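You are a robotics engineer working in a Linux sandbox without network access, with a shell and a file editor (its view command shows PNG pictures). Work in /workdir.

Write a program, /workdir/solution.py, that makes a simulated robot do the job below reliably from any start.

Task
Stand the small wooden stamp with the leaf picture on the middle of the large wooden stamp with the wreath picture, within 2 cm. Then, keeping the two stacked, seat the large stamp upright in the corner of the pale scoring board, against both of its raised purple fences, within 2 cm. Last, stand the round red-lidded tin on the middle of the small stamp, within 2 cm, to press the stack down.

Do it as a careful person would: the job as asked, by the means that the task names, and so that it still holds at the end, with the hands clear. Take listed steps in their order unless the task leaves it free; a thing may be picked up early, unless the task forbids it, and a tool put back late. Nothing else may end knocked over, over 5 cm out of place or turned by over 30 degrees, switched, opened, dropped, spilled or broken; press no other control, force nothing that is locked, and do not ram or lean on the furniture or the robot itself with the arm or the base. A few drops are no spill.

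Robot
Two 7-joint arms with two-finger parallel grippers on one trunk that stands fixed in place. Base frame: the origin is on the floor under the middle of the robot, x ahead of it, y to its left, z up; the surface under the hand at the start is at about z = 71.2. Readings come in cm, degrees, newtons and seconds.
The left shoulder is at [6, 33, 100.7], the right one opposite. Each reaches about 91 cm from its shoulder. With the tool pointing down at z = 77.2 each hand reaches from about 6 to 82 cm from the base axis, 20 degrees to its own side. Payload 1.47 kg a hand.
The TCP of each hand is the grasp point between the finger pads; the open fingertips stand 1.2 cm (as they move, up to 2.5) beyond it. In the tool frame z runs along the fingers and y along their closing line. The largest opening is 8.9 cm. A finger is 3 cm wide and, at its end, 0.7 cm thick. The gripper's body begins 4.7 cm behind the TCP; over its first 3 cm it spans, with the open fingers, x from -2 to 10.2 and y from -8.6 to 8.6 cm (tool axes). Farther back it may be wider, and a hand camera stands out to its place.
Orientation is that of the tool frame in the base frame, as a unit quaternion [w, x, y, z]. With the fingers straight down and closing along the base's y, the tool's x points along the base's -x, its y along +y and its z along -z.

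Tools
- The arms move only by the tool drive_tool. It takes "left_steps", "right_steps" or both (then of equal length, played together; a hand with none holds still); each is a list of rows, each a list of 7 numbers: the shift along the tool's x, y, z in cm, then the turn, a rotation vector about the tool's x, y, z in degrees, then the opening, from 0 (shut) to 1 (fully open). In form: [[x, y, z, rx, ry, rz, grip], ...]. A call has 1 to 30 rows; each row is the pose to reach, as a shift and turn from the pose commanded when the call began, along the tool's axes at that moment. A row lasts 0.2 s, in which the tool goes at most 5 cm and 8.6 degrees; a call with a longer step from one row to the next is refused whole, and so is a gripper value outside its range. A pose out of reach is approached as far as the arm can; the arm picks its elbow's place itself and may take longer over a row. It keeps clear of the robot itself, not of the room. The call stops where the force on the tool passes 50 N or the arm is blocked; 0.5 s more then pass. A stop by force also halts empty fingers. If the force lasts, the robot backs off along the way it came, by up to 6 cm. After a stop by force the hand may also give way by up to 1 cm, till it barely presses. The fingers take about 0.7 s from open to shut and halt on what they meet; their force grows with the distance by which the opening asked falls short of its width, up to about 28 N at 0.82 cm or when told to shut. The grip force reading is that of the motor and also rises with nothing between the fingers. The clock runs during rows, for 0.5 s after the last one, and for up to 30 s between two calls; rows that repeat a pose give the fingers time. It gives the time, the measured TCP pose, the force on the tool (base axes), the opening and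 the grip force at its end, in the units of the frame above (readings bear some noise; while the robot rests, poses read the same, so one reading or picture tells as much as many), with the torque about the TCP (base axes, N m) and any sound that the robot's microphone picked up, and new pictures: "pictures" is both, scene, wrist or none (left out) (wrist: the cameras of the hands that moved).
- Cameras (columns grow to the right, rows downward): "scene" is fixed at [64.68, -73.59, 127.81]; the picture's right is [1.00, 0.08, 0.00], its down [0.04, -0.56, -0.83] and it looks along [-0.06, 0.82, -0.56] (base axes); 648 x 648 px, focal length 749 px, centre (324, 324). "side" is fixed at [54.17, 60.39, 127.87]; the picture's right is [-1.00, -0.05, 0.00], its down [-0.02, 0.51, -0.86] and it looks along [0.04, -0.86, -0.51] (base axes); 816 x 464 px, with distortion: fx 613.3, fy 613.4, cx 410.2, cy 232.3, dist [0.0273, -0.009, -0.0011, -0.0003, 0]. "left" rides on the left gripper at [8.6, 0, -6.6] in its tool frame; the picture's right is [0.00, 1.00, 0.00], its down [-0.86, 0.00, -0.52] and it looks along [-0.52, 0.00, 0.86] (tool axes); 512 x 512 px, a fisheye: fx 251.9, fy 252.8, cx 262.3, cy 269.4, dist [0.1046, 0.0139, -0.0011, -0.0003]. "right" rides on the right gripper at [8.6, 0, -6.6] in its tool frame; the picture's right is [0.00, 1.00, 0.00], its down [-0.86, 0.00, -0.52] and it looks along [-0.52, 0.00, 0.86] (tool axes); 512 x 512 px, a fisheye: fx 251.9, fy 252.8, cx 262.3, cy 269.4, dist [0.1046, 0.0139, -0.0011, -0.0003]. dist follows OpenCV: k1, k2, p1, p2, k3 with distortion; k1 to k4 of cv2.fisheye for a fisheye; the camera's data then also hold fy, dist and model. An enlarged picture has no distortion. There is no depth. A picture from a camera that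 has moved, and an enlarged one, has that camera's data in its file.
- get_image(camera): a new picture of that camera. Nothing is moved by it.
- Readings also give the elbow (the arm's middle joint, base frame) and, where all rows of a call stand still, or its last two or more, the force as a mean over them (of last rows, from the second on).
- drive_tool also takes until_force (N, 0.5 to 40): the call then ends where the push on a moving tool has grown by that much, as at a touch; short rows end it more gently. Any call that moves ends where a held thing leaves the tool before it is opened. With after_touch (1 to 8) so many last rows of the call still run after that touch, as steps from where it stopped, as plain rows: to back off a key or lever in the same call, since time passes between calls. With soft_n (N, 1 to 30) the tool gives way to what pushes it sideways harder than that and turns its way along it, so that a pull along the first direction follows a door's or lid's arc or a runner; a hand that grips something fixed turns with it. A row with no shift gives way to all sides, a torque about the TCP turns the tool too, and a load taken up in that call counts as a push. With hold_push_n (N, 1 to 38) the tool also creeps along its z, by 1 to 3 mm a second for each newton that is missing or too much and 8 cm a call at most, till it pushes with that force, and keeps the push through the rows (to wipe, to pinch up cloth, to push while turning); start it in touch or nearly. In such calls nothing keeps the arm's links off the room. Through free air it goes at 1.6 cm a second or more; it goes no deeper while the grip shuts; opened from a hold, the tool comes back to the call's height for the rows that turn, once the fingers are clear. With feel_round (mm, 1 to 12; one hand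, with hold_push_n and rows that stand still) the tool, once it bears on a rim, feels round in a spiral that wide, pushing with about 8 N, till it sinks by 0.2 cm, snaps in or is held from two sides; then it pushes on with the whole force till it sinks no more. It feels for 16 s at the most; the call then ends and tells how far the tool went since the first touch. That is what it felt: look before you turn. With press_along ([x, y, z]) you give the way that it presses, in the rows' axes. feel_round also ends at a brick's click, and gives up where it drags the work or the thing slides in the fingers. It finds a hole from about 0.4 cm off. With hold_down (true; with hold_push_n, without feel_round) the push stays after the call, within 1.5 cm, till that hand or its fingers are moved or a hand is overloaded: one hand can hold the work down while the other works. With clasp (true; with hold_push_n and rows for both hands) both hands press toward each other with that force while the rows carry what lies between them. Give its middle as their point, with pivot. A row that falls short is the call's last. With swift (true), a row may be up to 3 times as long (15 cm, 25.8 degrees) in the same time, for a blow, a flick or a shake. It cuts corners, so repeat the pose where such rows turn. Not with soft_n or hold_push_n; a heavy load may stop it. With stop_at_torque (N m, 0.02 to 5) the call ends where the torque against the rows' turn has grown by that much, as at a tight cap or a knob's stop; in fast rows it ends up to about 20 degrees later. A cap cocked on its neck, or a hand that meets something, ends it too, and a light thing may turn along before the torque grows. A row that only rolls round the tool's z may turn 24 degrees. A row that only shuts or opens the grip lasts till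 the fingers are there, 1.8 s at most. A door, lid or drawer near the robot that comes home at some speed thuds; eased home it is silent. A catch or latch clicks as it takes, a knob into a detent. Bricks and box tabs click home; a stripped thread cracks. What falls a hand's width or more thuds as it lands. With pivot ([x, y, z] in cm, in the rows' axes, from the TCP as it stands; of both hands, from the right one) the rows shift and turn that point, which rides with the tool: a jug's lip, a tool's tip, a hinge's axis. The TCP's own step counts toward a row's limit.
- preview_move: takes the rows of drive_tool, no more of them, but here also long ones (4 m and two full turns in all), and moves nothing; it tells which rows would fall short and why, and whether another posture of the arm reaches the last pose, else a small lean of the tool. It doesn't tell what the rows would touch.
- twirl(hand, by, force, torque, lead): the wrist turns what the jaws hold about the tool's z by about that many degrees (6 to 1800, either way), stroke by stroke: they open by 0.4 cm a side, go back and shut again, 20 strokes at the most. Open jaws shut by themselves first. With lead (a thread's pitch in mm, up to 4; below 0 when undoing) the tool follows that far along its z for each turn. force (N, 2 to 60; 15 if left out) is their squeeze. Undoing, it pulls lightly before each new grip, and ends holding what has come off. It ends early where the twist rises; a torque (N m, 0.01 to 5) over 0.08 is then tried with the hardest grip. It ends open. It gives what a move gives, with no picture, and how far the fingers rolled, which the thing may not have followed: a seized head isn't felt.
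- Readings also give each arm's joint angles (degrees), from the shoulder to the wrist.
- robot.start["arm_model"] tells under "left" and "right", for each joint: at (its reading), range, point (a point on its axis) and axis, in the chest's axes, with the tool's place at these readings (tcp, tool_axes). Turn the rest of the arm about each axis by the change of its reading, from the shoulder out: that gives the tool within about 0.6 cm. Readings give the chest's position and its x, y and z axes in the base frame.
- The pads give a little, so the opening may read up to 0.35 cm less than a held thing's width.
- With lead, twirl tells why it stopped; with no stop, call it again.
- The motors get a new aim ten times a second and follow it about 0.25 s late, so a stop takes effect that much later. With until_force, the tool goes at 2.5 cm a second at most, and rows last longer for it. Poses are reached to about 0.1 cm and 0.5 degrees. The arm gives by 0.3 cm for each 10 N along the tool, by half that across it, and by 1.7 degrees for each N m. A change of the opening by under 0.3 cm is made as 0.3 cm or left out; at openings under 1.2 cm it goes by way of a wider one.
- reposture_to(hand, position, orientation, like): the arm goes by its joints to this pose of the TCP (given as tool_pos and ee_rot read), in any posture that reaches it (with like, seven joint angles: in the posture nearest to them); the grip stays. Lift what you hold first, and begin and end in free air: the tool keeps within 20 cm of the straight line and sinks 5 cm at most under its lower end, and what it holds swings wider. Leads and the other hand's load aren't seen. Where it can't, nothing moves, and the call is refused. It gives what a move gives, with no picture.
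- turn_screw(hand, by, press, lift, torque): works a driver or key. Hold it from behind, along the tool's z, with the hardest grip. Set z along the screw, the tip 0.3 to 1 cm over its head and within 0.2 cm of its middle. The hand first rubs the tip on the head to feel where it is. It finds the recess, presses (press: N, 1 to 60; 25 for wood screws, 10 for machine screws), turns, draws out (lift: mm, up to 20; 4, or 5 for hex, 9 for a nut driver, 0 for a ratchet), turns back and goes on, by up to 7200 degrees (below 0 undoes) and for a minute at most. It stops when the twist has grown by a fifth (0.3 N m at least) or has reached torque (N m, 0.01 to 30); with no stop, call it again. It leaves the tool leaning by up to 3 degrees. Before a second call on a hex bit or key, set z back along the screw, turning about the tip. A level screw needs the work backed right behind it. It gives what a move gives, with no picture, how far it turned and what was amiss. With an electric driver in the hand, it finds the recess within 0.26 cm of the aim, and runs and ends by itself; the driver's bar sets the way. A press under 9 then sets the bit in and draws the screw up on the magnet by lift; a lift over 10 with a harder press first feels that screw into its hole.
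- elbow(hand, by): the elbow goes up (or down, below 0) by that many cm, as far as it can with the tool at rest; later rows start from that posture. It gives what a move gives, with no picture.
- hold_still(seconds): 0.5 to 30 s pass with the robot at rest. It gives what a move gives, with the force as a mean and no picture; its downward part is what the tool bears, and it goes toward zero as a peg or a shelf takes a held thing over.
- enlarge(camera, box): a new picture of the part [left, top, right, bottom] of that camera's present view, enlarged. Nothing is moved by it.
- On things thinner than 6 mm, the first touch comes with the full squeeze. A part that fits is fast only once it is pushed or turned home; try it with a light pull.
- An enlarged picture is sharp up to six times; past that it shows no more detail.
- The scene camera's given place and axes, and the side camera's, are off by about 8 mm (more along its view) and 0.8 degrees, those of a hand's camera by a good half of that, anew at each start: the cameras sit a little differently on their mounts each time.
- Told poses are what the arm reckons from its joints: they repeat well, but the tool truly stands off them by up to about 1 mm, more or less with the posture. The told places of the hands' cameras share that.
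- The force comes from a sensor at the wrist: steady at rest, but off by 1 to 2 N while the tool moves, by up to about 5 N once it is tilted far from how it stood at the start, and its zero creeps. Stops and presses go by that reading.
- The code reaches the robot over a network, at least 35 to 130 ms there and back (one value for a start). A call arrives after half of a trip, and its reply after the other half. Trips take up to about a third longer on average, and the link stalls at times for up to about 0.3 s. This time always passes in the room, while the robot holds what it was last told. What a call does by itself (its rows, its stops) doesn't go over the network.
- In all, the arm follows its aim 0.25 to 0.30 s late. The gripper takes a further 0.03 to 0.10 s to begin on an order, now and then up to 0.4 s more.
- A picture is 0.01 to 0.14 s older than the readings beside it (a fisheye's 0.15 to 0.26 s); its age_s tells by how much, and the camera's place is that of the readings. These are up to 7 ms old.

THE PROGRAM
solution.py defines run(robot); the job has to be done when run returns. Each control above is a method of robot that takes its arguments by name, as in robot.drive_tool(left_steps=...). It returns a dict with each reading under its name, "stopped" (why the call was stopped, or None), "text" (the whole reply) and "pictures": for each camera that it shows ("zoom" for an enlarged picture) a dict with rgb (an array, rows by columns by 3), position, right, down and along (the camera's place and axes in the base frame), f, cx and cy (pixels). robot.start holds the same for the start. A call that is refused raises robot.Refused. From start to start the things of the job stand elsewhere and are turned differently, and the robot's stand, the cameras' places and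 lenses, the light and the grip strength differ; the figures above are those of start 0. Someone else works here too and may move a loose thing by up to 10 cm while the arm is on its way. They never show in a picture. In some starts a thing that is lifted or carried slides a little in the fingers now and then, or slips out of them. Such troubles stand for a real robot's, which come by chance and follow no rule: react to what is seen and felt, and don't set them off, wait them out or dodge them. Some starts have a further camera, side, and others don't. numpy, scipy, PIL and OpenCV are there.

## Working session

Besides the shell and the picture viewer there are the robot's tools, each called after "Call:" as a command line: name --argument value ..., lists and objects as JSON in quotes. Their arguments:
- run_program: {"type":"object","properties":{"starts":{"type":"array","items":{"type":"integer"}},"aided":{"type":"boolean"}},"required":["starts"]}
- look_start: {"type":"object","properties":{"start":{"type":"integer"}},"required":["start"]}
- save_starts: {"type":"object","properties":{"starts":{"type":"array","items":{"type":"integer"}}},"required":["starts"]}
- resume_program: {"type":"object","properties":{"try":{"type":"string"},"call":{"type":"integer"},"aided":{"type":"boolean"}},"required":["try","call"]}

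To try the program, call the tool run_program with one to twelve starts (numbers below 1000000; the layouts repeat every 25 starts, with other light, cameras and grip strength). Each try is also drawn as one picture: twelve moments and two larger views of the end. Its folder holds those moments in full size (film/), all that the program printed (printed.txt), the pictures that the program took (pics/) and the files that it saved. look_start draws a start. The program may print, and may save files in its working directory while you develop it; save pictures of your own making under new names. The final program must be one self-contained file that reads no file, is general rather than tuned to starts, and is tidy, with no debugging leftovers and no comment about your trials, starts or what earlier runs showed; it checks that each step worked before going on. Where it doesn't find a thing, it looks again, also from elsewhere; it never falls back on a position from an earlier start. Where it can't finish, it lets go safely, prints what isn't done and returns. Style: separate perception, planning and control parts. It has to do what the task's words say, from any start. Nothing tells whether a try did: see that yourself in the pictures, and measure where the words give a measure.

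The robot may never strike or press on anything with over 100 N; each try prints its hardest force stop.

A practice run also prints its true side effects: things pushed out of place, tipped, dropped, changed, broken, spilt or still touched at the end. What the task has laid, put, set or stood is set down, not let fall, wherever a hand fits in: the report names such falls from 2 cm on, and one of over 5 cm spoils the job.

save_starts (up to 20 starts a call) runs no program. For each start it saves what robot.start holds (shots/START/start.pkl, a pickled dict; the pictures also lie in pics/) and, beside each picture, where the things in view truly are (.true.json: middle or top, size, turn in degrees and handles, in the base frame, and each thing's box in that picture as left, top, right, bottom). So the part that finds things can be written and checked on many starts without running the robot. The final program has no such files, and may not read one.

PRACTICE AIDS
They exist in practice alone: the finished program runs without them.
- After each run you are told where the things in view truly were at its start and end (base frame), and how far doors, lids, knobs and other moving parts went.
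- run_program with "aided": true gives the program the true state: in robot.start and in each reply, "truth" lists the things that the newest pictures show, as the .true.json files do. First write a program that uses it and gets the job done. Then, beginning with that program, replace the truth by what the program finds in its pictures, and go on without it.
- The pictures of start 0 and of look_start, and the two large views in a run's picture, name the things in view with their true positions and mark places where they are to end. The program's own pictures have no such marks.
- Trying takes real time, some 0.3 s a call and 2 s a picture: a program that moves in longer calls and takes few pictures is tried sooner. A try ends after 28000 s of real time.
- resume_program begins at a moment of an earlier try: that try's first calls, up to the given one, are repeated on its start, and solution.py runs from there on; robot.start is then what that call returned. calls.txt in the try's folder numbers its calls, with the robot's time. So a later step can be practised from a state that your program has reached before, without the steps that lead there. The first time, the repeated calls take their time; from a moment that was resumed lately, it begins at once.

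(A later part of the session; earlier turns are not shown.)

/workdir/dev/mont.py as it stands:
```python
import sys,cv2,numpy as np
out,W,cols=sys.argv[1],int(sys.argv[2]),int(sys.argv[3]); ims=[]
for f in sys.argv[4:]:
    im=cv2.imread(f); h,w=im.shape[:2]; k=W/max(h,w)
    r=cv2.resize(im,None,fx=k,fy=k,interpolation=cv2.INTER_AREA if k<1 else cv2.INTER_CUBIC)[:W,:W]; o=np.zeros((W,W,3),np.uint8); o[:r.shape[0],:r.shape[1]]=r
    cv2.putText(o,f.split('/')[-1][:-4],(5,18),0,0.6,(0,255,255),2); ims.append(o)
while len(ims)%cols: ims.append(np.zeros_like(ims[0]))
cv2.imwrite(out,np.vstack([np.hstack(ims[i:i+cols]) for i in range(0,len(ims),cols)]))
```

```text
back tin: t=87.7 p=[71.84, -9.17, 90.43] F=[0.0, 0.3, -0.1] o=8.88 g=0.1 q=[148.1, -54.9, -112.1, 95.9, -81.1, 40.5, 46.4] stop=None {}

start 4: the program ran to its end; ended at 94 s after 49 calls; force stops 0; side effects: none; picture: runs/005_start4/film.png
truly, at the start (base frame, cm): leaf stamp middle [72.6, 12.8, 72.4], turned 138.0 degrees; wreath stamp middle [58.8, 6.4, 72.4], turned -50.0 degrees; scoring board face top [81.9, -5.0, 72.4], turned -90.0 degrees; sealed brads tin middle [52.8, -19.3, 73.0], turned 146.0 degrees; scoring board middle [81.9, -5.0, 72.0], turned -90.0 degrees; thick leather planner middle [68.5, -52.5, 75.4], turned -93.0 degrees; thin leather planner middle [67.0, -53.0, 72.5], turned -91.0 degrees
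truly, at the end (base frame, cm): leaf stamp middle [85.5, 1.0, 76.1], turned 90.0 degrees; wreath stamp middle [85.6, 0.9, 73.7], turned -90.0 degrees; scoring board face top [82.1, -4.8, 72.4], turned -90.0 degrees; sealed brads tin middle [85.5, 1.0, 79.1], turned 147.0 degrees; scoring board middle [82.1, -4.8, 72.0], turned -90.0 degrees; sealed ink pad middle [81.9, 20.0, 72.1], turned -90.0 degrees; jute pouch middle [113.5, -1.1, 102.4], turned -90.0 degrees; felt pen middle [111.2, -17.9, 100.8], turned -88.0 degrees; felt pen middle [111.2, -20.1, 100.8], turned 147.0 degrees; felt pen middle [112.4, -18.5, 100.8], turned 154.0 degrees; felt pen middle [111.2, -22.0, 100.8], turned 142.0 degrees; felt pen middle [113.8, -18.6, 100.8], turned 50.0 degrees; felt pen middle [111.2, -23.6, 101.2], turned -111.0 degrees; jute pouch middle [113.5, -20.8, 102.0], turned -90.0 degrees; middle desk unit top drawer middle [58.4, 45.5, 60.3], slid to 0.0 (shut 0.0, open 31.3); felt pen middle [112.1, -24.3, 100.8], turned 179.0 degrees
truly, parts that move: middle desk unit top drawer slides from 0 (shut) to 313 (open) mm: 0 at the start, 0 to 0 on the way, 0 at the end; middle desk unit second drawer slides from 0 (shut) to 313 (open) mm: 0 at the start, 0 to 0 on the way, 0 at the end; middle desk unit third drawer slides from 0 (shut) to 313 (open) mm: 0 at the start, 0 to 0 on the way, 0 at the end
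 t=76.6 p=[52.57, -19.34, 74.77] F=[-0.4, 0.3, -0.7] o=8.61 g=0.0 q=[-81.1, 92.9, 62.5, 144.6, -175.4, 46.8, 79.4] stop=None {}
       tin (array([ 52.8, -19.2,  71.2]), 147.0, 0)
shut tin: t=78.0 p=[52.56, -19.34, 74.78] F=[-0.2, 0.0, -0.3] o=6.12 g=22.4 q=[-82.3, 94.7, 62.3, 144.4, -175.1, 46.1, 76.7] stop=None {}
       tin (array([ 52.8, -19.3,  74.4]), 147.0, 0)
lift tin: t=79.6 p=[52.56, -19.41, 77.97] F=[0.1, 0.6, -1.3] o=6.12 g=22.8 q=[-83.4, 92.3, 66.9, 147.6, -169.4, 47.8, 75.6] stop=None {}
       tin (array([78.9, -1.3, 74.4]), 147.0, 0)
near tin: t=83.0 p=[78.65, -1.38, 77.99] F=[0.0, 0.5, -1.5] o=6.12 g=22.5 q=[-22.2, 97.2, 78.9, 76.9, -150.9, 37.5, 69.7] stop=None {}
       tin (array([78.9, -1.4, 78.6]), 147.0, 0)
rise tin: t=84.4 p=[78.73, -1.47, 82.12] F=[0.2, 0.4, -1.3] o=6.12 g=22.7 q=[-23.5, 92.9, 80.0, 80.0, -145.8, 39.4, 67.8] stop=None {}
       tin (array([85.5,  1. , 78.2]), 147.0, 0)
above tin: t=86.2 p=[85.27, 0.89, 81.78] F=[0.2, 0.3, -1.2] o=6.12 g=22.5 q=[-5.4, 97.7, 83.6, 48.5, -136.3, 30.0, 53.2] stop=None {}
       tin (array([85.5,  1. , 77.3]), 147.0, 0)
touch tin: t=89.5 p=[85.24, 0.93, 80.85] F=[0.2, 0.4, 0.0] o=6.12 g=22.7 q=[-4.6, 98.5, 83.2, 46.9, -136.0, 28.5, 52.7] stop=stopped in row 14 (right hand): the force on the tool changed by as much as was asked; the commanded pose now lies on the row's line, as far along as the tool got {}
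   TEXT ['t: 89.5', "right joints allow a turn about the tool's z of: [140.0, -240.0]", "stopped in row 14 (right hand): the force on the tool changed by as much as was asked; the commanded pose now lies on the row's line, as far along as the tool got"] ['stopped', 'text', 't', 'left_tool_pos', 'left_ee_rot', 'left_force', 'left_wrist_torque', 'left_opening', 'left_finger_force', 'left_joint angles', 'left_elbow', 'right_tool_pos', 'right_ee_rot', 'right_force', 'right_wrist_torque', 'right_opening', 'right_finger_force', 'right_joint angles', 'right_elbow', "right joints allow a turn about the tool's z of", 'chest position', 'chest axes', 'stopped in row 14 (right hand)', 'truth', 'pictures']
open tin: t=91.3 p=[85.24, 0.93, 80.85] F=[0.1, 0.2, -0.6] o=8.2 g=0.2 q=[-4.7, 98.5, 83.2, 46.9, -136.1, 28.5, 52.7] stop=None {}
clear tin: t=92.9 p=[84.34, 0.53, 85.83] F=[-0.2, 0.3, -0.6] o=8.2 g=0.0 q=[-10.4, 92.3, 82.2, 58.0, -133.2, 34.2, 54.6] stop=None {}
back tin: t=94.1 p=[78.63, -1.47, 90.79] F=[0.0, 0.6, -0.6] o=8.88 g=0.0 q=[-25.0, 84.4, 83.4, 83.7, -134.7, 43.1, 63.4] stop=None {}

start 5: the program ran to its end; ended at 92 s after 49 calls; force stops 0; side effects: none; picture: runs/005_start5/film.png
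truly, at the start (base frame, cm): leaf stamp middle [53.3, 0.8, 72.4], turned 126.0 degrees; wreath stamp middle [61.6, -13.1, 72.4], turned 119.0 degrees; scoring board face top [75.0, -18.4, 72.4], turned -90.0 degrees; sealed brads tin middle [43.9, -30.2, 73.0], turned -55.0 degrees; sealed ink pad middle [75.0, 6.6, 72.1], turned -90.0 degrees; scoring board middle [75.0, -18.4, 72.0], turned -90.0 degrees
truly, at the end (base frame, cm): leaf stamp middle [78.5, -12.1, 76.1], turned 91.0 degrees; wreath stamp middle [78.5, -12.2, 73.7], turned 91.0 degrees; scoring board face top [75.2, -18.0, 72.4], turned -89.0 degrees; sealed brads tin middle [78.4, -11.9, 79.1], turned -30.0 degrees; scoring board middle [75.2, -18.0, 72.0], turned -89.0 degrees; sealed ink pad middle [75.0, 6.6, 72.1], turned -90.0 degrees; middle desk unit top drawer middle [58.4, 40.5, 60.3], slid to 0.0 (shut 0.0, open 31.3)
truly, parts that move: middle desk unit top drawer slides from 0 (shut) to 313 (open) mm: 0 at the start, 0 to 0 on the way, 0 at the end
] F=[-1.5, 0.1, 0.7] o=8.6 g=0.0 q=[79.7, 45.9, -68.4, 149.5, 136.0, 29.6, -93.5] stop=None {}
       tin (array([ 47.1, -37.4,  71.2]), -61.0, 0)
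shut tin: t=75.3 p=[46.76, -37.61, 74.97] F=[-1.7, -0.1, 1.0] o=6.12 g=23.2 q=[79.8, 45.9, -68.4, 149.5, 136.0, 29.5, -93.5] stop=None {}
       tin (array([ 47. , -37.5,  74.3]), -60.0, 1)
lift tin: t=76.9 p=[46.68, -37.68, 78.16] F=[-1.7, 0.2, -0.2] o=6.12 g=22.8 q=[85.5, 39.9, -75.6, 151.1, 130.2, 25.2, -92.1] stop=None {}
       tin (array([ 71.8, -14.2,  74.4]), -31.0, 0)
near tin: t=80.5 p=[71.58, -14.55, 78.14] F=[-1.2, -0.2, -0.7] o=6.12 g=22.4 q=[61.2, 59.1, -53.3, 98.1, 97.3, 31.2, -66.1] stop=None {}
       tin (array([ 71.9, -14.3,  78.6]), -31.0, 0)
rise tin: t=81.9 p=[71.67, -14.61, 82.37] F=[-0.9, -0.2, -0.8] o=6.12 g=22.7 q=[63.5, 55.3, -57.2, 99.7, 91.2, 33.3, -61.7] stop=None {}
       tin (array([ 78.3, -11.9,  78.3]), -30.0, 1)
above tin: t=83.5 p=[78.13, -12.19, 82.05] F=[-1.3, -0.5, -0.9] o=6.12 g=23.5 q=[54.4, 65.2, -56.5, 81.1, 87.3, 37.7, -51.4] stop=None {}
       tin (array([ 78.4, -11.9,  77.3]), -30.0, 0)
touch tin: t=87.1 p=[78.21, -12.17, 80.96] F=[-0.8, -0.2, 1.0] o=6.12 g=22.8 q=[54.0, 66.3, -55.7, 80.3, 87.1, 36.8, -51.3] stop=stopped in row 16 (right hand): the force on the tool changed by as much as was asked; the commanded pose now lies on the row's line, as far along as the tool got {}
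   TEXT ['t: 87.1', "right joints allow a turn about the tool's z of: [220.0, -120.0]", "stopped in row 16 (right hand): the force on the tool changed by as much as was asked; the commanded pose now lies on the row's line, as far along as the tool got"] ['stopped', 'text', 't', 'left_tool_pos', 'left_ee_rot', 'left_force', 'left_wrist_torque', 'left_opening', 'left_finger_force', 'left_joint angles', 'left_elbow', 'right_tool_pos', 'right_ee_rot', 'right_force', 'right_wrist_torque', 'right_opening', 'right_finger_force', 'right_joint angles', 'right_elbow', "right joints allow a turn about the tool's z of", 'chest position', 'chest axes', 'stopped in row 16 (right hand)', 'truth', 'pictures']
open tin: t=88.7 p=[78.2, -12.16, 80.96] F=[-1.2, 0.0, 0.1] o=8.21 g=0.0 q=[54.0, 66.3, -55.7, 80.3, 87.1, 36.8, -51.3] stop=None {}
clear tin: t=90.4 p=[77.27, -12.51, 85.94] F=[-1.1, -0.3, -0.1] o=8.21 g=0.0 q=[56.9, 60.2, -58.7, 84.5, 82.2, 39.0, -49.5] stop=None {}
back tin: t=91.5 p=[71.61, -14.53, 90.92] F=[-1.3, -0.6, -0.1] o=8.88 g=0.1 q=[68.7, 49.1, -66.2, 100.5, 79.6, 38.8, -52.6] stop=None {}

start 6: the program ran to its end; ended at 89 s after 45 calls; force stops 0; side effects: none; picture: runs/005_start6/film.png
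truly, at the start (base frame, cm): leaf stamp middle [57.5, 10.5, 72.4], turned -142.0 degrees; wreath stamp middle [55.3, -0.7, 72.4], turned -133.0 degrees; scoring board face top [69.8, -5.0, 72.4], turned -90.0 degrees; sealed brads tin middle [61.8, -27.0, 73.0], turned -82.0 degrees; sealed ink pad middle [69.8, 20.0, 72.1], turned -90.0 degrees; scoring board middle [69.8, -5.0, 72.0], turned -90.0 degrees; thick leather planner middle [68.5, -52.5, 75.4], turned -93.0 degrees
truly, at the end (base frame, cm): leaf stamp middle [73.4, 1.0, 76.1], turned -180.0 degrees; wreath stamp middle [73.4, 0.9, 73.7], turned -180.0 degrees; scoring board face top [70.0, -4.8, 72.4], turned -90.0 degrees; sealed brads tin middle [73.4, 1.1, 79.1], turned -62.0 degrees; scoring board middle [70.0, -4.8, 72.0], turned -90.0 degrees; sealed ink pad middle [69.8, 20.0, 72.1], turned -90.0 degrees; middle desk unit top drawer middle [58.4, 45.5, 60.3], slid to 0.0 (shut 0.0, open 31.3)
truly, parts that move: middle desk unit top drawer slides from 0 (shut) to 313 (open) mm: 0 at the start, 0 to 0 on the way, 0 at the end
=[13.0, 25.8, -17.8, 131.1, -52.3, -17.5, 44.6] stop=None {}
down tin: t=70.9 p=[61.52, -27.07, 74.92] F=[-0.2, 0.0, 0.4] o=8.59 g=0.1 q=[20.5, 36.2, -24.6, 130.0, -42.3, -25.9, 39.7] stop=None {}
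shut tin: t=72.4 p=[61.52, -27.09, 74.95] F=[0.3, 0.1, 0.7] o=6.19 g=24.5 q=[20.5, 36.1, -24.6, 130.0, -42.3, -26.0, 39.7] stop=None {}
       tin (array([ 61.7, -27. ,  74.5]), -81.0, 0)
lift tin: t=74.1 p=[61.44, -27.06, 78.27] F=[0.1, 0.0, -0.6] o=6.19 g=24.9 q=[15.7, 29.1, -20.4, 131.0, -48.2, -20.5, 41.6] stop=None {}
       tin (array([67.4, -2.5, 74.4]), -62.0, 0)
near tin: t=77.3 p=[67.16, -2.62, 78.15] F=[0.2, 0.2, -0.6] o=6.19 g=24.7 q=[10.7, 43.6, 11.4, 102.2, -50.2, 0.5, 36.9] stop=None {}
       tin (array([67.3, -2.6, 78.6]), -62.0, 0)
rise tin: t=78.8 p=[67.03, -2.75, 82.38] F=[0.0, 0.0, -0.7] o=6.19 g=24.3 q=[5.2, 38.6, 18.6, 104.5, -47.0, 5.4, 32.2] stop=None {}
       tin (array([73.3,  1. , 78.2]), -62.0, 0)
above tin: t=80.5 p=[73.09, 0.86, 82.01] F=[0.0, -0.1, -0.6] o=6.19 g=24.8 q=[6.3, 51.3, 23.7, 84.7, -42.0, 15.3, 23.5] stop=None {}
       tin (array([73.4,  1.1, 77.3]), -62.0, 0)
touch tin: t=83.8 p=[73.13, 0.96, 81.03] F=[0.3, 0.1, 0.7] o=6.19 g=24.7 q=[7.0, 52.3, 22.8, 84.2, -42.4, 14.3, 24.0] stop=stopped in row 13 (right hand): the force on the tool changed by as much as was asked; the commanded pose now lies on the row's line, as far along as the tool got {}
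   TEXT ['t: 83.8', "right joints allow a turn about the tool's z of: [220.0, -210.0]", "stopped in row 13 (right hand): the force on the tool changed by as much as was asked; the commanded pose now lies on the row's line, as far along as the tool got"] ['stopped', 'text', 't', 'left_tool_pos', 'left_ee_rot', 'left_force', 'left_wrist_torque', 'left_opening', 'left_finger_force', 'left_joint angles', 'left_elbow', 'right_tool_pos', 'right_ee_rot', 'right_force', 'right_wrist_torque', 'right_opening', 'right_finger_force', 'right_joint angles', 'right_elbow', "right joints allow a turn about the tool's z of", 'chest position', 'chest axes', 'stopped in row 13 (right hand)', 'truth', 'pictures']
open tin: t=85.5 p=[73.13, 0.96, 81.03] F=[0.1, 0.1, 0.0] o=8.17 g=0.1 q=[7.0, 52.3, 22.8, 84.2, -42.4, 14.3, 24.0] stop=None {}
clear tin: t=87.3 p=[72.31, 0.38, 86.05] F=[0.0, 0.1, 0.0] o=8.17 g=0.0 q=[3.8, 45.7, 26.6, 88.3, -39.6, 17.8, 21.6] stop=None {}
back tin: t=88.6 p=[67.03, -2.63, 90.99] F=[0.0, -0.1, 0.2] o=8.89 g=0.0 q=[-4.3, 30.7, 31.9, 105.1, -36.3, 15.8, 21.0] stop=None {}

start 7: the program ran to its end; ended at 89 s after 45 calls; force stops 0; side effects: none; picture: runs/005_start7/film.png
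truly, at the start (base frame, cm): leaf stamp middle [68.8, 6.3, 72.4], turned -152.0 degrees; wreath stamp middle [64.4, -7.4, 72.4], turned 98.0 degrees; scoring board face top [78.4, -10.0, 72.4], turned -90.0 degrees; sealed brads tin middle [81.3, -25.0, 73.0], turned 90.0 degrees; sealed ink pad middle [78.4, 15.0, 72.1], turned -90.0 degrees
truly, at the end (base frame, cm): leaf stamp middle [82.1, -4.1, 76.1], turned 180.0 degrees; wreath stamp middle [82.1, -4.1, 73.7], turned 90.0 degrees; scoring board face top [78.7, -9.8, 72.4], turned -90.0 degrees; sealed brads tin middle [82.1, -4.1, 79.1], turned 99.0 degrees; scoring board middle [78.7, -9.8, 72.0], turned -90.0 degrees; sealed ink pad middle [78.4, 15.0, 72.1], turned -90.0 degrees
truly, parts that move: middle desk unit top drawer slides from 0 (shut) to 313 (open) mm: 0 at the start, 0 to 0 on the way, 0 at the end
74.94] F=[0.0, -0.1, -0.2] o=8.6 g=0.1 q=[141.3, -89.1, -105.2, 77.2, -107.8, 45.7, 39.5] stop=None {}
       tin (array([ 81.3, -25. ,  71.2]), 90.0, 1)
shut tin: t=74.0 p=[81.01, -25.04, 75.0] F=[0.0, -0.1, -0.2] o=6.08 g=27.5 q=[141.6, -89.0, -105.1, 76.8, -107.0, 46.2, 38.3] stop=None {}
       tin (array([ 81.3, -25. ,  74.4]), 90.0, 1)
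lift tin: t=75.7 p=[80.98, -25.08, 78.19] F=[-0.3, 0.1, -0.9] o=6.08 g=27.7 q=[139.9, -87.3, -102.1, 79.2, -106.1, 48.6, 37.9] stop=None {}
       tin (array([75.5, -6.5, 74.4]), 99.0, 0)
near tin: t=78.1 p=[75.2, -6.59, 78.23] F=[0.0, 0.0, -0.7] o=6.08 g=27.4 q=[153.4, -85.5, -102.7, 83.6, -109.7, 51.4, 47.5] stop=None {}
       tin (array([75.5, -6.5, 78.5]), 100.0, 1)
rise tin: t=79.5 p=[75.27, -6.59, 82.3] F=[-0.2, 0.0, -0.9] o=6.08 g=27.4 q=[152.6, -82.5, -99.8, 84.4, -105.4, 54.0, 45.0] stop=None {}
       tin (array([82.1, -4.1, 78.2]), 99.0, 0)
above tin: t=81.2 p=[81.81, -4.24, 82.0] F=[-0.3, -0.1, -0.7] o=6.08 g=27.5 q=[168.0, -87.4, -98.8, 58.7, -101.8, 53.2, 33.4] stop=None {}
       tin (array([82.1, -4.1, 77.3]), 99.0, 0)
touch tin: t=84.5 p=[81.77, -4.23, 81.07] F=[-0.1, -0.1, 0.6] o=6.08 g=27.2 q=[168.2, -88.0, -99.3, 58.5, -102.4, 52.4, 33.7] stop=stopped in row 14 (right hand): the force on the tool changed by as much as was asked; the commanded pose now lies on the row's line, as far along as the tool got {}
   TEXT ['t: 84.5', "right joints allow a turn about the tool's z of: [140.0, -200.0]", "stopped in row 14 (right hand): the force on the tool changed by as much as was asked; the commanded pose now lies on the row's line, as far along as the tool got"] ['stopped', 'text', 't', 'left_tool_pos', 'left_ee_rot', 'left_force', 'left_wrist_torque', 'left_opening', 'left_finger_force', 'left_joint angles', 'left_elbow', 'right_tool_pos', 'right_ee_rot', 'right_force', 'right_wrist_torque', 'right_opening', 'right_finger_force', 'right_joint angles', 'right_elbow', "right joints allow a turn about the tool's z of", 'chest position', 'chest axes', 'stopped in row 14 (right hand)', 'truth', 'pictures']
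open tin: t=86.4 p=[81.77, -4.23, 81.07] F=[-0.1, 0.0, -0.2] o=8.15 g=0.0 q=[168.2, -88.0, -99.3, 58.5, -102.3, 52.4, 33.7] stop=None {}
clear tin: t=88.0 p=[80.88, -4.56, 86.07] F=[0.1, -0.1, -0.2] o=8.15 g=0.0 q=[165.1, -83.2, -97.4, 63.7, -99.9, 56.2, 34.6] stop=None {}
back tin: t=89.2 p=[75.23, -6.68, 91.01] F=[-0.1, 0.1, -0.3] o=8.87 g=0.1 q=[151.9, -75.5, -94.4, 84.4, -98.2, 59.5, 42.4] stop=None {}

start 8: the program ran to its end; ended at 84 s after 45 calls; force stops 0; side effects: none; picture: runs/005_start8/film.png
truly, at the start (base frame, cm): leaf stamp middle [61.7, 4.2, 72.4], turned -156.0 degrees; wreath stamp middle [58.6, -10.3, 72.4], turned 29.0 degrees; scoring board face top [70.0, -10.0, 72.4], turned -90.0 degrees; sealed brads tin middle [48.1, -21.8, 73.0], turned -65.0 degrees; sealed ink pad middle [70.0, 15.0, 72.1], turned -90.0 degrees; scoring board middle [70.0, -10.0, 72.0], turned -90.0 degrees; middle desk unit top drawer middle [58.4, 40.5, 60.3], slid to 0.0 (shut 0.0, open 31.3)
truly, at the end (base frame, cm): leaf stamp middle [73.7, -4.2, 76.1], turned -180.0 degrees; wreath stamp middle [73.6, -4.2, 73.7], turned 0.0 degrees; scoring board face top [70.2, -9.9, 72.4], turned -90.0 degrees; sealed brads tin middle [73.8, -4.3, 79.1], turned -55.0 degrees; scoring board middle [70.2, -9.9, 72.0], turned -90.0 degrees; sealed ink pad middle [70.0, 15.0, 72.1], turned -90.0 degrees
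truly, parts that move: middle desk unit top drawer slides from 0 (shut) to 313 (open) mm: 0 at the start, 0 to 0 on the way, 0 at the end
2, 0.9] o=8.6 g=0.1 q=[95.1, 44.2, -64.7, 144.6, 136.0, 25.7, -94.7] stop=None {}
       tin (array([ 48.1, -21.9,  71.2]), -65.0, 0)
shut tin: t=69.0 p=[47.81, -21.85, 74.98] F=[1.9, 0.1, 3.5] o=6.0 g=19.1 q=[95.3, 44.4, -64.5, 144.4, 136.0, 25.2, -94.5] stop=None {}
       tin (array([ 48. , -21.9,  74.3]), -65.0, 1)
lift tin: t=70.6 p=[47.69, -21.92, 78.18] F=[1.4, -0.2, 0.1] o=6.0 g=20.0 q=[99.4, 36.8, -70.1, 145.9, 129.2, 20.5, -92.8] stop=None {}
       tin (array([67.1, -6.6, 74.3]), -55.0, 0)
near tin: t=73.4 p=[66.81, -6.66, 78.11] F=[1.4, -0.3, 0.0] o=6.0 g=18.9 q=[71.2, 56.3, -51.0, 102.1, 95.3, 23.8, -58.9] stop=None {}
       tin (array([67.2, -6.7, 78.6]), -55.0, 1)
rise tin: t=74.8 p=[66.84, -6.78, 82.43] F=[1.0, -0.4, -0.3] o=6.0 g=19.5 q=[73.4, 51.4, -54.5, 104.4, 87.5, 25.5, -53.5] stop=None {}
       tin (array([73.7, -4.2, 78.1]), -55.0, 1)
above tin: t=76.4 p=[73.39, -4.28, 81.99] F=[1.3, -0.2, 0.1] o=6.0 g=18.9 q=[64.4, 61.9, -54.3, 86.6, 81.8, 31.1, -42.9] stop=None {}
       tin (array([73.8, -4.3, 77.3]), -55.0, 1)
touch tin: t=79.6 p=[73.48, -4.36, 81.1] F=[1.3, -0.4, 1.4] o=6.0 g=19.4 q=[63.8, 62.6, -53.3, 86.1, 82.4, 30.2, -43.5] stop=stopped in row 13 (right hand): the force on the tool changed by as much as was asked; the commanded pose now lies on the row's line, as far along as the tool got {}
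   TEXT ['t: 79.6', "right joints allow a turn about the tool's z of: [210.0, -220.0]", "stopped in row 13 (right hand): the force on the tool changed by as much as was asked; the commanded pose now lies on the row's line, as far along as the tool got"] ['stopped', 'text', 't', 'left_tool_pos', 'left_ee_rot', 'left_force', 'left_wrist_torque', 'left_opening', 'left_finger_force', 'left_joint angles', 'left_elbow', 'right_tool_pos', 'right_ee_rot', 'right_force', 'right_wrist_torque', 'right_opening', 'right_finger_force', 'right_joint angles', 'right_elbow', "right joints allow a turn about the tool's z of", 'chest position', 'chest axes', 'stopped in row 13 (right hand)', 'truth', 'pictures']
       tin (array([73.8, -4.3, 77.3]), -55.0, 0)
open tin: t=81.2 p=[73.47, -4.34, 81.08] F=[1.2, -0.3, 0.7] o=8.19 g=0.1 q=[63.8, 62.6, -53.3, 86.1, 82.4, 30.2, -43.5] stop=None {}
clear tin: t=82.8 p=[72.52, -4.63, 86.12] F=[1.1, -0.3, 0.6] o=8.19 g=0.1 q=[67.2, 56.6, -56.9, 90.2, 76.9, 32.5, -40.8] stop=None {}
back tin: t=84.0 p=[66.84, -6.62, 91.05] F=[1.5, -0.2, 0.7] o=8.87 g=0.0 q=[80.3, 45.6, -65.4, 105.5, 73.5, 31.7, -42.4] stop=None {}

start 9: the program ran to its end; ended at 89 s after 45 calls; force stops 0; side effects: none; picture: runs/005_start9/film.png
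truly, at the start (base frame, cm): leaf stamp middle [72.5, 8.7, 72.4], turned -119.0 degrees; wreath stamp middle [60.8, -6.7, 72.4], turned -110.0 degrees; scoring board face top [75.0, -8.7, 72.4], turned -90.0 degrees; sealed brads tin middle [77.5, -25.4, 73.0], turned 22.0 degrees; sealed ink pad middle [75.0, 16.3, 72.1], turned -90.0 degrees
truly, at the end (base frame, cm): leaf stamp middle [78.8, -2.8, 76.1], turned 179.0 degrees; wreath stamp middle [78.7, -2.8, 73.7], turned -180.0 degrees; scoring board face top [75.3, -8.5, 72.4], turned -90.0 degrees; sealed brads tin middle [78.9, -2.8, 79.1], turned 33.0 degrees; scoring board middle [75.3, -8.5, 72.0], turned -90.0 degrees; sealed ink pad middle [75.0, 16.3, 72.1], turned -90.0 degrees; middle desk unit top drawer middle [58.4, 45.5, 60.3], slid to 0.0 (shut 0.0, open 31.3); jute pouch middle [113.5, -1.1, 102.4], turned -90.0 degrees
truly, parts that move: middle desk unit top drawer slides from 0 (shut) to 313 (open) mm: 0 at the start, 0 to 0 on the way, 0 at the end
0.7, 24.3, -63.1] stop=None {}
       tin (array([ 77.5, -25.4,  71.2]), 23.0, 0)
shut tin: t=73.5 p=[77.15, -25.46, 74.88] F=[0.5, -0.3, -0.6] o=6.05 g=18.5 q=[40.2, 61.7, -41.2, 87.3, 90.7, 24.3, -63.1] stop=None {}
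       tin (array([ 77.6, -25.4,  74.6]), 23.0, 0)
lift tin: t=75.1 p=[77.21, -25.47, 78.27] F=[0.4, -0.3, -1.2] o=6.05 g=18.3 q=[41.7, 58.0, -43.4, 89.4, 85.9, 25.9, -59.4] stop=None {}
       tin (array([72.2, -5.2, 74.5]), 33.0, 0)
near tin: t=77.7 p=[71.82, -5.34, 78.19] F=[0.5, -0.2, -1.4] o=6.05 g=18.2 q=[59.2, 57.8, -42.0, 90.1, 80.5, 21.1, -49.0] stop=None {}
       tin (array([72.3, -5.2, 78.7]), 33.0, 0)
rise tin: t=79.1 p=[71.91, -5.26, 82.4] F=[0.6, -0.2, -1.2] o=6.05 g=18.3 q=[62.2, 54.4, -46.9, 91.8, 75.7, 24.7, -44.4] stop=None {}
       tin (array([78.9, -2.9, 78.3]), 33.0, 0)
above tin: t=80.7 p=[78.55, -2.96, 81.95] F=[0.0, -0.4, -1.1] o=6.05 g=18.5 q=[52.6, 66.2, -47.1, 70.2, 68.9, 31.2, -32.4] stop=None {}
       wreath (array([78.7, -2.8, 72.5]), -180.0, 0)
       tin (array([78.8, -2.8, 77.3]), 33.0, 0)
touch tin: t=84.2 p=[78.5, -2.94, 80.98] F=[0.7, -0.2, 0.2] o=6.05 g=18.6 q=[52.2, 67.0, -46.2, 69.9, 69.2, 30.2, -32.7] stop=stopped in row 15 (right hand): the force on the tool changed by as much as was asked; the commanded pose now lies on the row's line, as far along as the tool got {}
   TEXT ['t: 84.2', "right joints allow a turn about the tool's z of: [210.0, -210.0]", "stopped in row 15 (right hand): the force on the tool changed by as much as was asked; the commanded pose now lies on the row's line, as far along as the tool got"] ['stopped', 'text', 't', 'left_tool_pos', 'left_ee_rot', 'left_force', 'left_wrist_torque', 'left_opening', 'left_finger_force', 'left_joint angles', 'left_elbow', 'right_tool_pos', 'right_ee_rot', 'right_force', 'right_wrist_torque', 'right_opening', 'right_finger_force', 'right_joint angles', 'right_elbow', "right joints allow a turn about the tool's z of", 'chest position', 'chest axes', 'stopped in row 15 (right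 hand)', 'truth', 'pictures']
       tin (array([78.9, -2.8, 77.3]), 33.0, 0)
open tin: t=85.8 p=[78.5, -2.93, 80.98] F=[0.4, -0.4, -0.5] o=8.16 g=0.0 q=[52.2, 67.0, -46.2, 69.9, 69.2, 30.2, -32.7] stop=None {}
clear tin: t=87.4 p=[77.53, -3.24, 85.98] F=[0.5, -0.5, -0.7] o=8.16 g=0.0 q=[55.2, 60.6, -48.9, 74.6, 65.4, 33.0, -31.2] stop=None {}
back tin: t=88.6 p=[71.85, -5.19, 90.89] F=[0.6, -0.3, -0.7] o=8.83 g=0.0 q=[66.6, 47.4, -54.5, 92.9, 64.4, 31.1, -35.6] stop=None {}

start 10: the program ran to its end; ended at 89 s after 45 calls; force stops 0; side effects: none; picture: runs/005_start10/film.png
truly, at the start (base frame, cm): leaf stamp middle [66.5, 6.7, 72.4], turned 164.0 degrees; wreath stamp middle [64.4, -8.8, 72.4], turned 10.0 degrees; scoring board face top [77.2, -5.0, 72.4], turned -90.0 degrees; sealed brads tin middle [67.1, -21.2, 73.0], turned -42.0 degrees
truly, at the end (base frame, cm): leaf stamp middle [80.8, 0.9, 76.1], turned 90.0 degrees; wreath stamp middle [80.8, 0.9, 73.7], turned 0.0 degrees; scoring board face top [77.5, -4.8, 72.4], turned -90.0 degrees; sealed brads tin middle [80.8, 0.8, 79.1], turned -32.0 degrees; scoring board middle [77.5, -4.8, 72.0], turned -90.0 degrees; sealed ink pad middle [77.2, 20.0, 72.1], turned -90.0 degrees; middle desk unit top drawer middle [63.4, 45.5, 60.3], slid to 0.0 (shut 0.0, open 31.3)
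truly, parts that move: middle desk unit top drawer slides from 0 (shut) to 313 (open) mm: 0 at the start, 0 to 0 on the way, 0 at the end; middle desk unit second drawer slides from 0 (shut) to 313 (open) mm: 0 at the start, 0 to 0 on the way, 0 at the end
=73.3 p=[66.78, -21.25, 74.9] F=[0.2, -0.2, 0.1] o=6.17 g=23.9 q=[53.8, 49.5, -40.4, 108.3, 106.3, 16.5, -78.3] stop=None {}
       tin (array([ 67. , -21.1,  74.5]), -42.0, 1)
lift tin: t=74.9 p=[66.74, -21.2, 78.28] F=[0.1, 0.0, -0.7] o=6.17 g=23.2 q=[55.0, 44.2, -41.6, 111.0, 99.3, 15.8, -73.4] stop=None {}
       tin (array([74.2, -1.5, 74.4]), -32.0, 0)
near tin: t=77.5 p=[73.97, -1.6, 78.17] F=[0.2, -0.2, -0.6] o=6.17 g=23.0 q=[58.1, 63.3, -42.6, 80.8, 72.7, 22.7, -37.1] stop=None {}
       tin (array([74.2, -1.6, 78.6]), -32.0, 0)
rise tin: t=79.1 p=[73.92, -1.66, 82.26] F=[0.2, 0.1, -0.7] o=6.17 g=23.7 q=[60.5, 59.7, -46.7, 82.8, 69.7, 26.2, -34.5] stop=None {}
       tin (array([80.7,  1. , 78.3]), -32.0, 1)
above tin: t=80.7 p=[80.45, 0.88, 82.08] F=[0.1, 0.1, -0.6] o=6.17 g=23.3 q=[48.7, 72.9, -47.9, 55.7, 62.3, 35.0, -20.6] stop=None {}
       leaf (array([80.8,  0.9, 74.9]), 90.0, 1)
       wreath (array([80.8,  0.9, 72.5]), 0.0, 1)
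       tin (array([80.8,  0.8, 77.2]), -32.0, 1)
touch tin: t=84.3 p=[80.53, 0.7, 80.99] F=[0.4, -0.1, 0.7] o=6.11 g=23.8 q=[48.0, 73.7, -46.8, 55.3, 62.5, 34.1, -21.6] stop=stopped in row 15 (right hand): the force on the tool changed by as much as was asked; the commanded pose now lies on the row's line, as far along as the tool got {}
   TEXT ['t: 84.3', "right joints allow a turn about the tool's z of: [200.0, -200.0]", "stopped in row 15 (right hand): the force on the tool changed by as much as was asked; the commanded pose now lies on the row's line, as far along as the tool got"] ['stopped', 'text', 't', 'left_tool_pos', 'left_ee_rot', 'left_force', 'left_wrist_torque', 'left_opening', 'left_finger_force', 'left_joint angles', 'left_elbow', 'right_tool_pos', 'right_ee_rot', 'right_force', 'right_wrist_torque', 'right_opening', 'right_finger_force', 'right_joint angles', 'right_elbow', "right joints allow a turn about the tool's z of", 'chest position', 'chest axes', 'stopped in row 15 (right hand)', 'truth', 'pictures']
       leaf (array([80.8,  0.9, 74.8]), 90.0, 1)
       wreath (array([80.8,  0.9, 72.4]), 0.0, 1)
open tin: t=85.9 p=[80.48, 0.82, 81.0] F=[0.0, 0.0, -0.1] o=8.25 g=0.1 q=[48.1, 73.7, -46.8, 55.3, 62.5, 34.1, -21.4] stop=None {}
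clear tin: t=87.5 p=[79.54, 0.38, 85.91] F=[0.2, 0.1, -0.1] o=8.25 g=0.0 q=[51.0, 66.6, -48.1, 61.6, 60.4, 36.1, -22.2] stop=None {}
back tin: t=88.9 p=[73.93, -1.57, 90.95] F=[0.1, -0.1, -0.3] o=8.88 g=0.2 q=[63.1, 52.4, -52.6, 83.1, 61.2, 33.6, -28.6] stop=None {}

start 11: the program ran to its end; ended at 92 s after 45 calls; force stops 0; side effects: none; picture: runs/005_start11/film.png
truly, at the start (base frame, cm): leaf stamp middle [68.4, 9.2, 72.4], turned -174.0 degrees; wreath stamp middle [64.6, -0.6, 72.4], turned 48.0 degrees; scoring board face top [81.1, -5.0, 72.4], turned -90.0 degrees; sealed brads tin middle [48.1, -19.3, 73.0], turned -51.0 degrees; sealed ink pad middle [81.1, 20.0, 72.1], turned -90.0 degrees; thick leather planner middle [68.5, -52.5, 75.4], turned -93.0 degrees; scoring board middle [81.1, -5.0, 72.0], turned -90.0 degrees
truly, at the end (base frame, cm): leaf stamp middle [84.7, 1.2, 76.1], turned -180.0 degrees; wreath stamp middle [84.6, 1.0, 73.7], turned 0.0 degrees; scoring board face top [81.3, -4.7, 72.4], turned -90.0 degrees; sealed brads tin middle [47.5, -21.0, 73.0], turned -86.0 degrees; scoring board middle [81.3, -4.7, 72.0], turned -90.0 degrees; sealed ink pad middle [81.1, 20.0, 72.1], turned -90.0 degrees; jute pouch middle [113.5, -1.1, 102.4], turned -90.0 degrees; jute pouch middle [113.5, -20.8, 102.0], turned -90.0 degrees; jute pouch middle [113.5, 20.8, 102.2], turned -90.0 degrees
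34277), 20.0, 20.0, 50)
over tin: t=68.5 p=[47.8, -19.45, 84.9] F=[0.1, 0.0, -0.3] o=8.88 g=0.2 q=[120.7, 40.7, -91.6, 154.0, 141.3, 31.9, -108.5] stop=None {}
hover tin: t=69.8 p=[47.86, -19.37, 79.9] F=[-0.3, 0.3, -0.7] o=8.88 g=0.1 q=[109.7, 45.9, -77.8, 153.1, 152.2, 38.6, -113.1] stop=None {}
down tin: t=72.6 p=[47.78, -19.34, 74.78] F=[-0.3, 0.1, -0.6] o=8.6 g=0.1 q=[101.3, 53.2, -65.8, 151.4, 161.8, 45.6, -114.8] stop=None {}
       tin (array([ 48.1, -19.3,  71.2]), -50.0, 0)
shut tin: t=74.6 p=[47.81, -19.36, 74.93] F=[-0.1, 0.0, -0.6] o=6.07 g=24.9 q=[101.6, 53.2, -66.2, 151.4, 161.1, 45.4, -115.0] stop=None {}
       tin (array([ 47.5, -21. ,  71.2]), -86.0, 0)
lift tin: t=76.4 p=[47.82, -19.48, 78.15] F=[-0.3, 0.2, -0.4] o=5.15 g=0.0 q=[106.5, 48.1, -73.5, 152.7, 155.5, 41.0, -114.2] stop=stopped in row 5 (right hand): the held thing left the tool; the commanded pose is now the measured one {}
   TEXT ['t: 76.4', "right joints allow a turn about the tool's z of: [350.0, -60.0]", 'stopped in row 5 (right hand): the held thing left the tool; the commanded pose is now the measured one'] ['stopped', 'text', 't', 'left_tool_pos', 'left_ee_rot', 'left_force', 'left_wrist_torque', 'left_opening', 'left_finger_force', 'left_joint angles', 'left_elbow', 'right_tool_pos', 'right_ee_rot', 'right_force', 'right_wrist_torque', 'right_opening', 'right_finger_force', 'right_joint angles', 'right_elbow', "right joints allow a turn about the tool's z of", 'chest position', 'chest axes', 'stopped in row 5 (right hand)', 'truth', 'pictures']
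near tin: t=80.2 p=[77.82, -1.3, 78.15] F=[-0.2, -0.2, -0.3] o=5.15 g=0.1 q=[59.3, 74.6, -49.8, 71.6, 109.8, 17.3, -61.7] stop=None {}
rise tin: t=81.6 p=[77.9, -1.37, 82.28] F=[-0.2, -0.1, -0.3] o=5.15 g=0.0 q=[60.4, 69.6, -50.8, 74.9, 104.9, 18.7, -58.9] stop=None {}
above tin: t=83.3 p=[84.38, 1.18, 81.98] F=[-0.5, -0.1, -0.7] o=5.15 g=0.1 q=[47.9, 84.1, -56.4, 47.2, 86.4, 23.2, -31.4] stop=None {}
touch tin: t=87.5 p=[84.41, 1.03, 80.37] F=[-0.4, 0.1, -0.5] o=5.15 g=0.0 q=[46.9, 85.8, -55.5, 45.5, 86.6, 22.0, -31.5] stop=None {}
open tin: t=89.3 p=[84.41, 1.03, 80.38] F=[-0.4, 0.0, -0.4] o=8.17 g=0.0 q=[46.9, 85.8, -55.5, 45.5, 86.6, 22.0, -31.5] stop=None {}
clear tin: t=90.9 p=[83.52, 0.78, 85.36] F=[0.1, -0.1, -0.6] o=8.17 g=0.1 q=[51.8, 78.6, -57.5, 54.9, 88.3, 25.0, -35.2] stop=None {}
back tin: t=92.3 p=[77.86, -1.32, 90.27] F=[0.1, 0.4, -0.3] o=8.83 g=0.0 q=[63.7, 62.4, -56.0, 78.9, 92.2, 22.9, -49.2] stop=None {}

start 12: the program ran to its end; ended at 88 s after 45 calls; force stops 0; side effects: none; picture: runs/005_start12/film.png
truly, at the start (base frame, cm): leaf stamp middle [61.9, 0.5, 72.4], turned -124.0 degrees; wreath stamp middle [64.9, -16.2, 72.4], turned 18.0 degrees; scoring board face top [80.0, -15.9, 72.4], turned -90.0 degrees; sealed brads tin middle [65.3, -27.0, 73.0], turned 89.0 degrees; sealed ink pad middle [80.0, 9.1, 72.1], turned -90.0 degrees
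truly, at the end (base frame, cm): leaf stamp middle [83.7, -10.1, 76.1], turned 180.0 degrees; wreath stamp middle [83.7, -10.1, 73.7], turned 0.0 degrees; scoring board face top [80.3, -15.8, 72.4], turned -90.0 degrees; sealed brads tin middle [83.7, -10.2, 79.1], turned 99.0 degrees; scoring board middle [80.3, -15.8, 72.0], turned -90.0 degrees; sealed ink pad middle [80.0, 9.1, 72.1], turned -90.0 degrees; thick leather planner middle [73.5, -52.5, 75.4], turned -93.0 degrees; middle desk unit top drawer middle [63.4, 45.5, 60.3], slid to 0.0 (shut 0.0, open 31.3); thin leather planner middle [72.0, -53.0, 72.5], turned -91.0 degrees
truly, parts that move: middle desk unit top drawer slides from 0 (shut) to 313 (open) mm: 0 at the start, 0 to 0 on the way, 0 at the end
.01, 74.95] F=[0.1, -0.3, -0.2] o=8.59 g=0.1 q=[52.5, 47.3, -44.9, 114.4, 112.6, 22.6, -88.8] stop=None {}
       tin (array([ 65.3, -27.1,  71.2]), 89.0, 0)
shut tin: t=73.1 p=[64.94, -27.04, 74.89] F=[0.0, 0.1, -0.2] o=6.08 g=26.8 q=[52.8, 47.4, -45.1, 114.6, 113.8, 22.4, -89.9] stop=None {}
       tin (array([ 65.3, -27.1,  74.5]), 89.0, 0)
lift tin: t=74.7 p=[64.97, -27.11, 78.25] F=[-0.1, 0.2, -0.8] o=6.08 g=26.4 q=[54.0, 42.1, -46.3, 116.6, 106.2, 20.7, -85.1] stop=None {}
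       tin (array([ 77.1, -12.5,  74.5]), 99.0, 1)
near tin: t=77.1 p=[76.77, -12.54, 78.28] F=[0.2, -0.1, -0.4] o=6.08 g=27.1 q=[49.4, 61.0, -43.4, 83.7, 83.0, 27.6, -55.5] stop=None {}
       tin (array([ 77.1, -12.6,  78.6]), 99.0, 0)
rise tin: t=78.5 p=[76.84, -12.63, 82.35] F=[0.0, -0.2, -0.6] o=6.08 g=26.1 q=[51.0, 56.9, -46.1, 85.4, 78.1, 29.8, -51.8] stop=None {}
       tin (array([ 83.6, -10.2,  78.3]), 99.0, 0)
above tin: t=80.1 p=[83.34, -10.23, 81.98] F=[-0.1, 0.0, -0.5] o=6.08 g=26.6 q=[42.4, 70.5, -48.8, 61.1, 72.3, 36.5, -37.5] stop=None {}
       tin (array([ 83.7, -10.2,  77.3]), 99.0, 0)
touch tin: t=83.4 p=[83.41, -10.22, 81.02] F=[-0.2, 0.1, 0.7] o=6.08 g=26.4 q=[41.8, 71.5, -48.0, 60.4, 72.4, 35.7, -37.7] stop=stopped in row 14 (right hand): the force on the tool changed by as much as was asked; the commanded pose now lies on the row's line, as far along as the tool got {}
   TEXT ['t: 83.4', "right joints allow a turn about the tool's z of: [210.0, -140.0]", "stopped in row 14 (right hand): the force on the tool changed by as much as was asked; the commanded pose now lies on the row's line, as far along as the tool got"] ['stopped', 'text', 't', 'left_tool_pos', 'left_ee_rot', 'left_force', 'left_wrist_torque', 'left_opening', 'left_finger_force', 'left_joint angles', 'left_elbow', 'right_tool_pos', 'right_ee_rot', 'right_force', 'right_wrist_torque', 'right_opening', 'right_finger_force', 'right_joint angles', 'right_elbow', "right joints allow a turn about the tool's z of", 'chest position', 'chest axes', 'stopped in row 14 (right hand)', 'truth', 'pictures']
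open tin: t=85.0 p=[83.41, -10.22, 81.03] F=[-0.5, 0.1, 0.1] o=8.15 g=0.1 q=[41.8, 71.5, -48.0, 60.4, 72.4, 35.7, -37.7] stop=None {}
clear tin: t=86.6 p=[82.5, -10.52, 86.01] F=[-0.3, -0.3, -0.2] o=8.15 g=0.1 q=[44.5, 64.8, -49.7, 65.8, 69.5, 38.0, -37.4] stop=None {}
back tin: t=87.8 p=[76.83, -12.55, 91.03] F=[-0.1, -0.1, -0.3] o=8.87 g=0.0 q=[55.6, 51.0, -54.6, 86.0, 69.5, 36.9, -44.0] stop=None {}
```

```bash
cd /workdir; cat > dev/events.py <<'EOF'
import pickle,sys,numpy as np,glob
from scipy.spatial.transform import Rotation as Ro
N={'leaf stamp':'leaf','wreath stamp':'wreath','sealed brads tin':'tin','scoring board':'board','sealed ink pad':'ink'}
def rot(q): return Ro.from_quat([q[1],q[2],q[3],q[0]]).as_matrix()
for d in sys.argv[1:]:
    log=pickle.load(open(d+'/log.pkl','rb')); T={}; out=[]; rel=None; elb=200; held=None; off=None
    for tag,r in log:
        p,R=np.array(r['right_tool_pos']),rot(r['right_ee_rot']); elb=min(elb,r['right_elbow'][2])
        if tag.startswith('shut'): held=tag.split()[1]; rel=None
        if tag.startswith('open'): held=None
        for t in r['truth']:
            k=N.get(t['name'])
            if not k or 'centre' not in t: continue
            c=np.array(t['centre'])
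            if k==held:
                x=R.T@(c-p)
                if rel is not None and (np.linalg.norm(x-rel)>0.25 or t['tilt']>2): out.append(f"{tag}: in-hand {np.round(x-rel,1)} tilt {t['tilt']}")
                rel=x
            elif k in T and np.linalg.norm(c-T[k])>0.7 and not(held=='wreath' and k=='leaf'): out.append(f"{tag}: {k} moved {np.round(c-T[k],1)} hand dist {np.linalg.norm(p-T[k]):.0f}")
            T[k]=c
        if held=='wreath':
            o=np.linalg.norm((T['leaf']-T['wreath'])[:2])
            if off is not None and abs(o-off)>0.15: out.append(f'{tag}: leaf off {o:.1f}')
            off=o
    print(d,'elbow min',elb,*out,sep='\n   ' if out else ' ')
EOF
python3 dev/events.py runs/005_start{1,2,3,4,5,6,7,8,9,10,11,12}; grep -h PLAN runs/005_start*/printed.txt | sed 's/np.float64//' | awk '{printf "%s %s %s %s | ", $2,$4,$5,$6; if (NR%3==0) print ""}'
```

```text
runs/005_start1
   elbow min
   95.3
   above wreath: leaf off 0.2
runs/005_start2
   elbow min
   98.99
   above wreath: in-hand [-0.2 -0.   0.2] tilt 3
   fence1: in-hand [ 0.  -0.   0.1] tilt 3
runs/005_start3
   elbow min
   107.11
   near wreath: in-hand [-0.3 -0.   0.5] tilt 2
   near tin: in-hand [-7.6 -0.5 -1.3] tilt 0
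   rise tin: in-hand [-8.4 -0.8 -0.8] tilt 0
   above tin: in-hand [-5.6 -0.2 -4.4] tilt 0
   touch tin: in-hand [ 0.8  0.4 -1.3] tilt 0
runs/005_start4
   elbow min
   95.8
   hover leaf: leaf moved [-1.7  5.9  0. ] hand dist 7
   over leaf: leaf moved [-0.6  2.1  0. ] hand dist 12
runs/005_start5
   elbow min
   105.21
   hover tin: tin moved [ 2.5 -5.7  0.1] hand dist 7
   over tin: tin moved [ 0.7 -1.8 -0.1] hand dist 12
runs/005_start6
   elbow min
   112.61
   lift leaf: in-hand [-0.3 -0.   0.3] tilt 1
   near wreath: in-hand [-0.5  0.   0.7] tilt 1
runs/005_start7 elbow min 99.38
runs/005_start8
   elbow min
   106.7
   lift leaf: in-hand [-0.4  0.   0.7] tilt 2
   near leaf: in-hand [ 0.  0. -0.] tilt 3
   rise leaf: in-hand [ 0.  -0.1  0. ] tilt 3
runs/005_start9 elbow min 103.4
runs/005_start10 elbow min 100.3
runs/005_start11
   elbow min
   92.8
   near wreath: leaf off 0.2
   lift tin: in-hand [-3.3  1.3  1.3] tilt 0
   near tin: in-hand [-22.2   6.9 -26.3] tilt 0
   rise tin: in-hand [-3.  -0.1  2.4] tilt 0
   above tin: in-hand [-4.4  0.1 -5.4] tilt 0
   touch tin: in-hand [ 1.2 -0.2 -1. ] tilt 0
runs/005_start12 elbow min 102.31
leaf -18.0, 14.0, 35) | wreath 14.0, 0.0, 45) | tin 10.0, 20.0, 40) | 
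leaf 74.0, 10.0, 35) | wreath 10.0, 0.0, 35) | tin 10.0, 20.0, 35) | 
leaf 6.0, 48.0, 35) | wreath 48.0, 0.0, 60) | tin 20.0, 20.0, 50) | 
leaf 56.0, 18.0, 35) | wreath 18.0, 0.0, 35) | tin 10.0, 20.0, 35) | 
leaf 17.0, 20.0, 35) | wreath 20.0, 0.0, 45) | tin 10.0, 20.0, 40) | 
leaf 2.0, 64.0, 35) | wreath 64.0, 0.0, 35) | tin 30.0, 20.0, 35) | 
leaf 48.0, 40.0, 35) | leaf 48.0, 40.0, 40) | leaf 50.0, 40.0, 45) | 
wreath 40.0, 0.0, 60) | tin 20.0, 20.0, 60) | leaf 36.0, 29.0, 35) | 
wreath 29.0, 0.0, 35) | tin 0.0, 20.0, 35) | tin 0.0, 20.0, 35) | 
tin -10.0, 20.0, 35) | leaf 38.0, 47.0, 35) | wreath 47.0, 0.0, 35) | 
tin 10.0, 30.0, 35) | leaf 28.0, 8.0, 35) | wreath 8.0, 0.0, 35) | 
tin 10.0, 20.0, 35) | leaf 24.0, 29.0, 35) | wreath 31.0, 0.0, 35) | 
tin 10.0, 20.0, 35) | leaf 61.0, 70.0, 35) | wreath 70.0, 0.0, 35) | 
tin 10.0, 20.0, 35) | 
```

```bash
cd /workdir; python3 dev/mont.py dev/m.png 480 4 runs/005_start1/film/{08,09}*.png runs/005_start4/film/{08,09}*.png runs/005_start7/pics/0{07,09,14,19,22,24,40,41}_right.png
```

```text
[ WARN:0@0.052] global loadsave.cpp:275 findDecoder imread_('runs/005_start7/pics/007_right.png'): can't open/read file: check file path/integrity
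Traceback (most recent call last):
  File "/workdir/dev/mont.py", line 4, in <module>
    im=cv2.imread(f); h,w=im.shape[:2]; k=W/max(h,w)
                          ^^^^^^^^
AttributeError: 'NoneType' object has no attribute 'shape'
```

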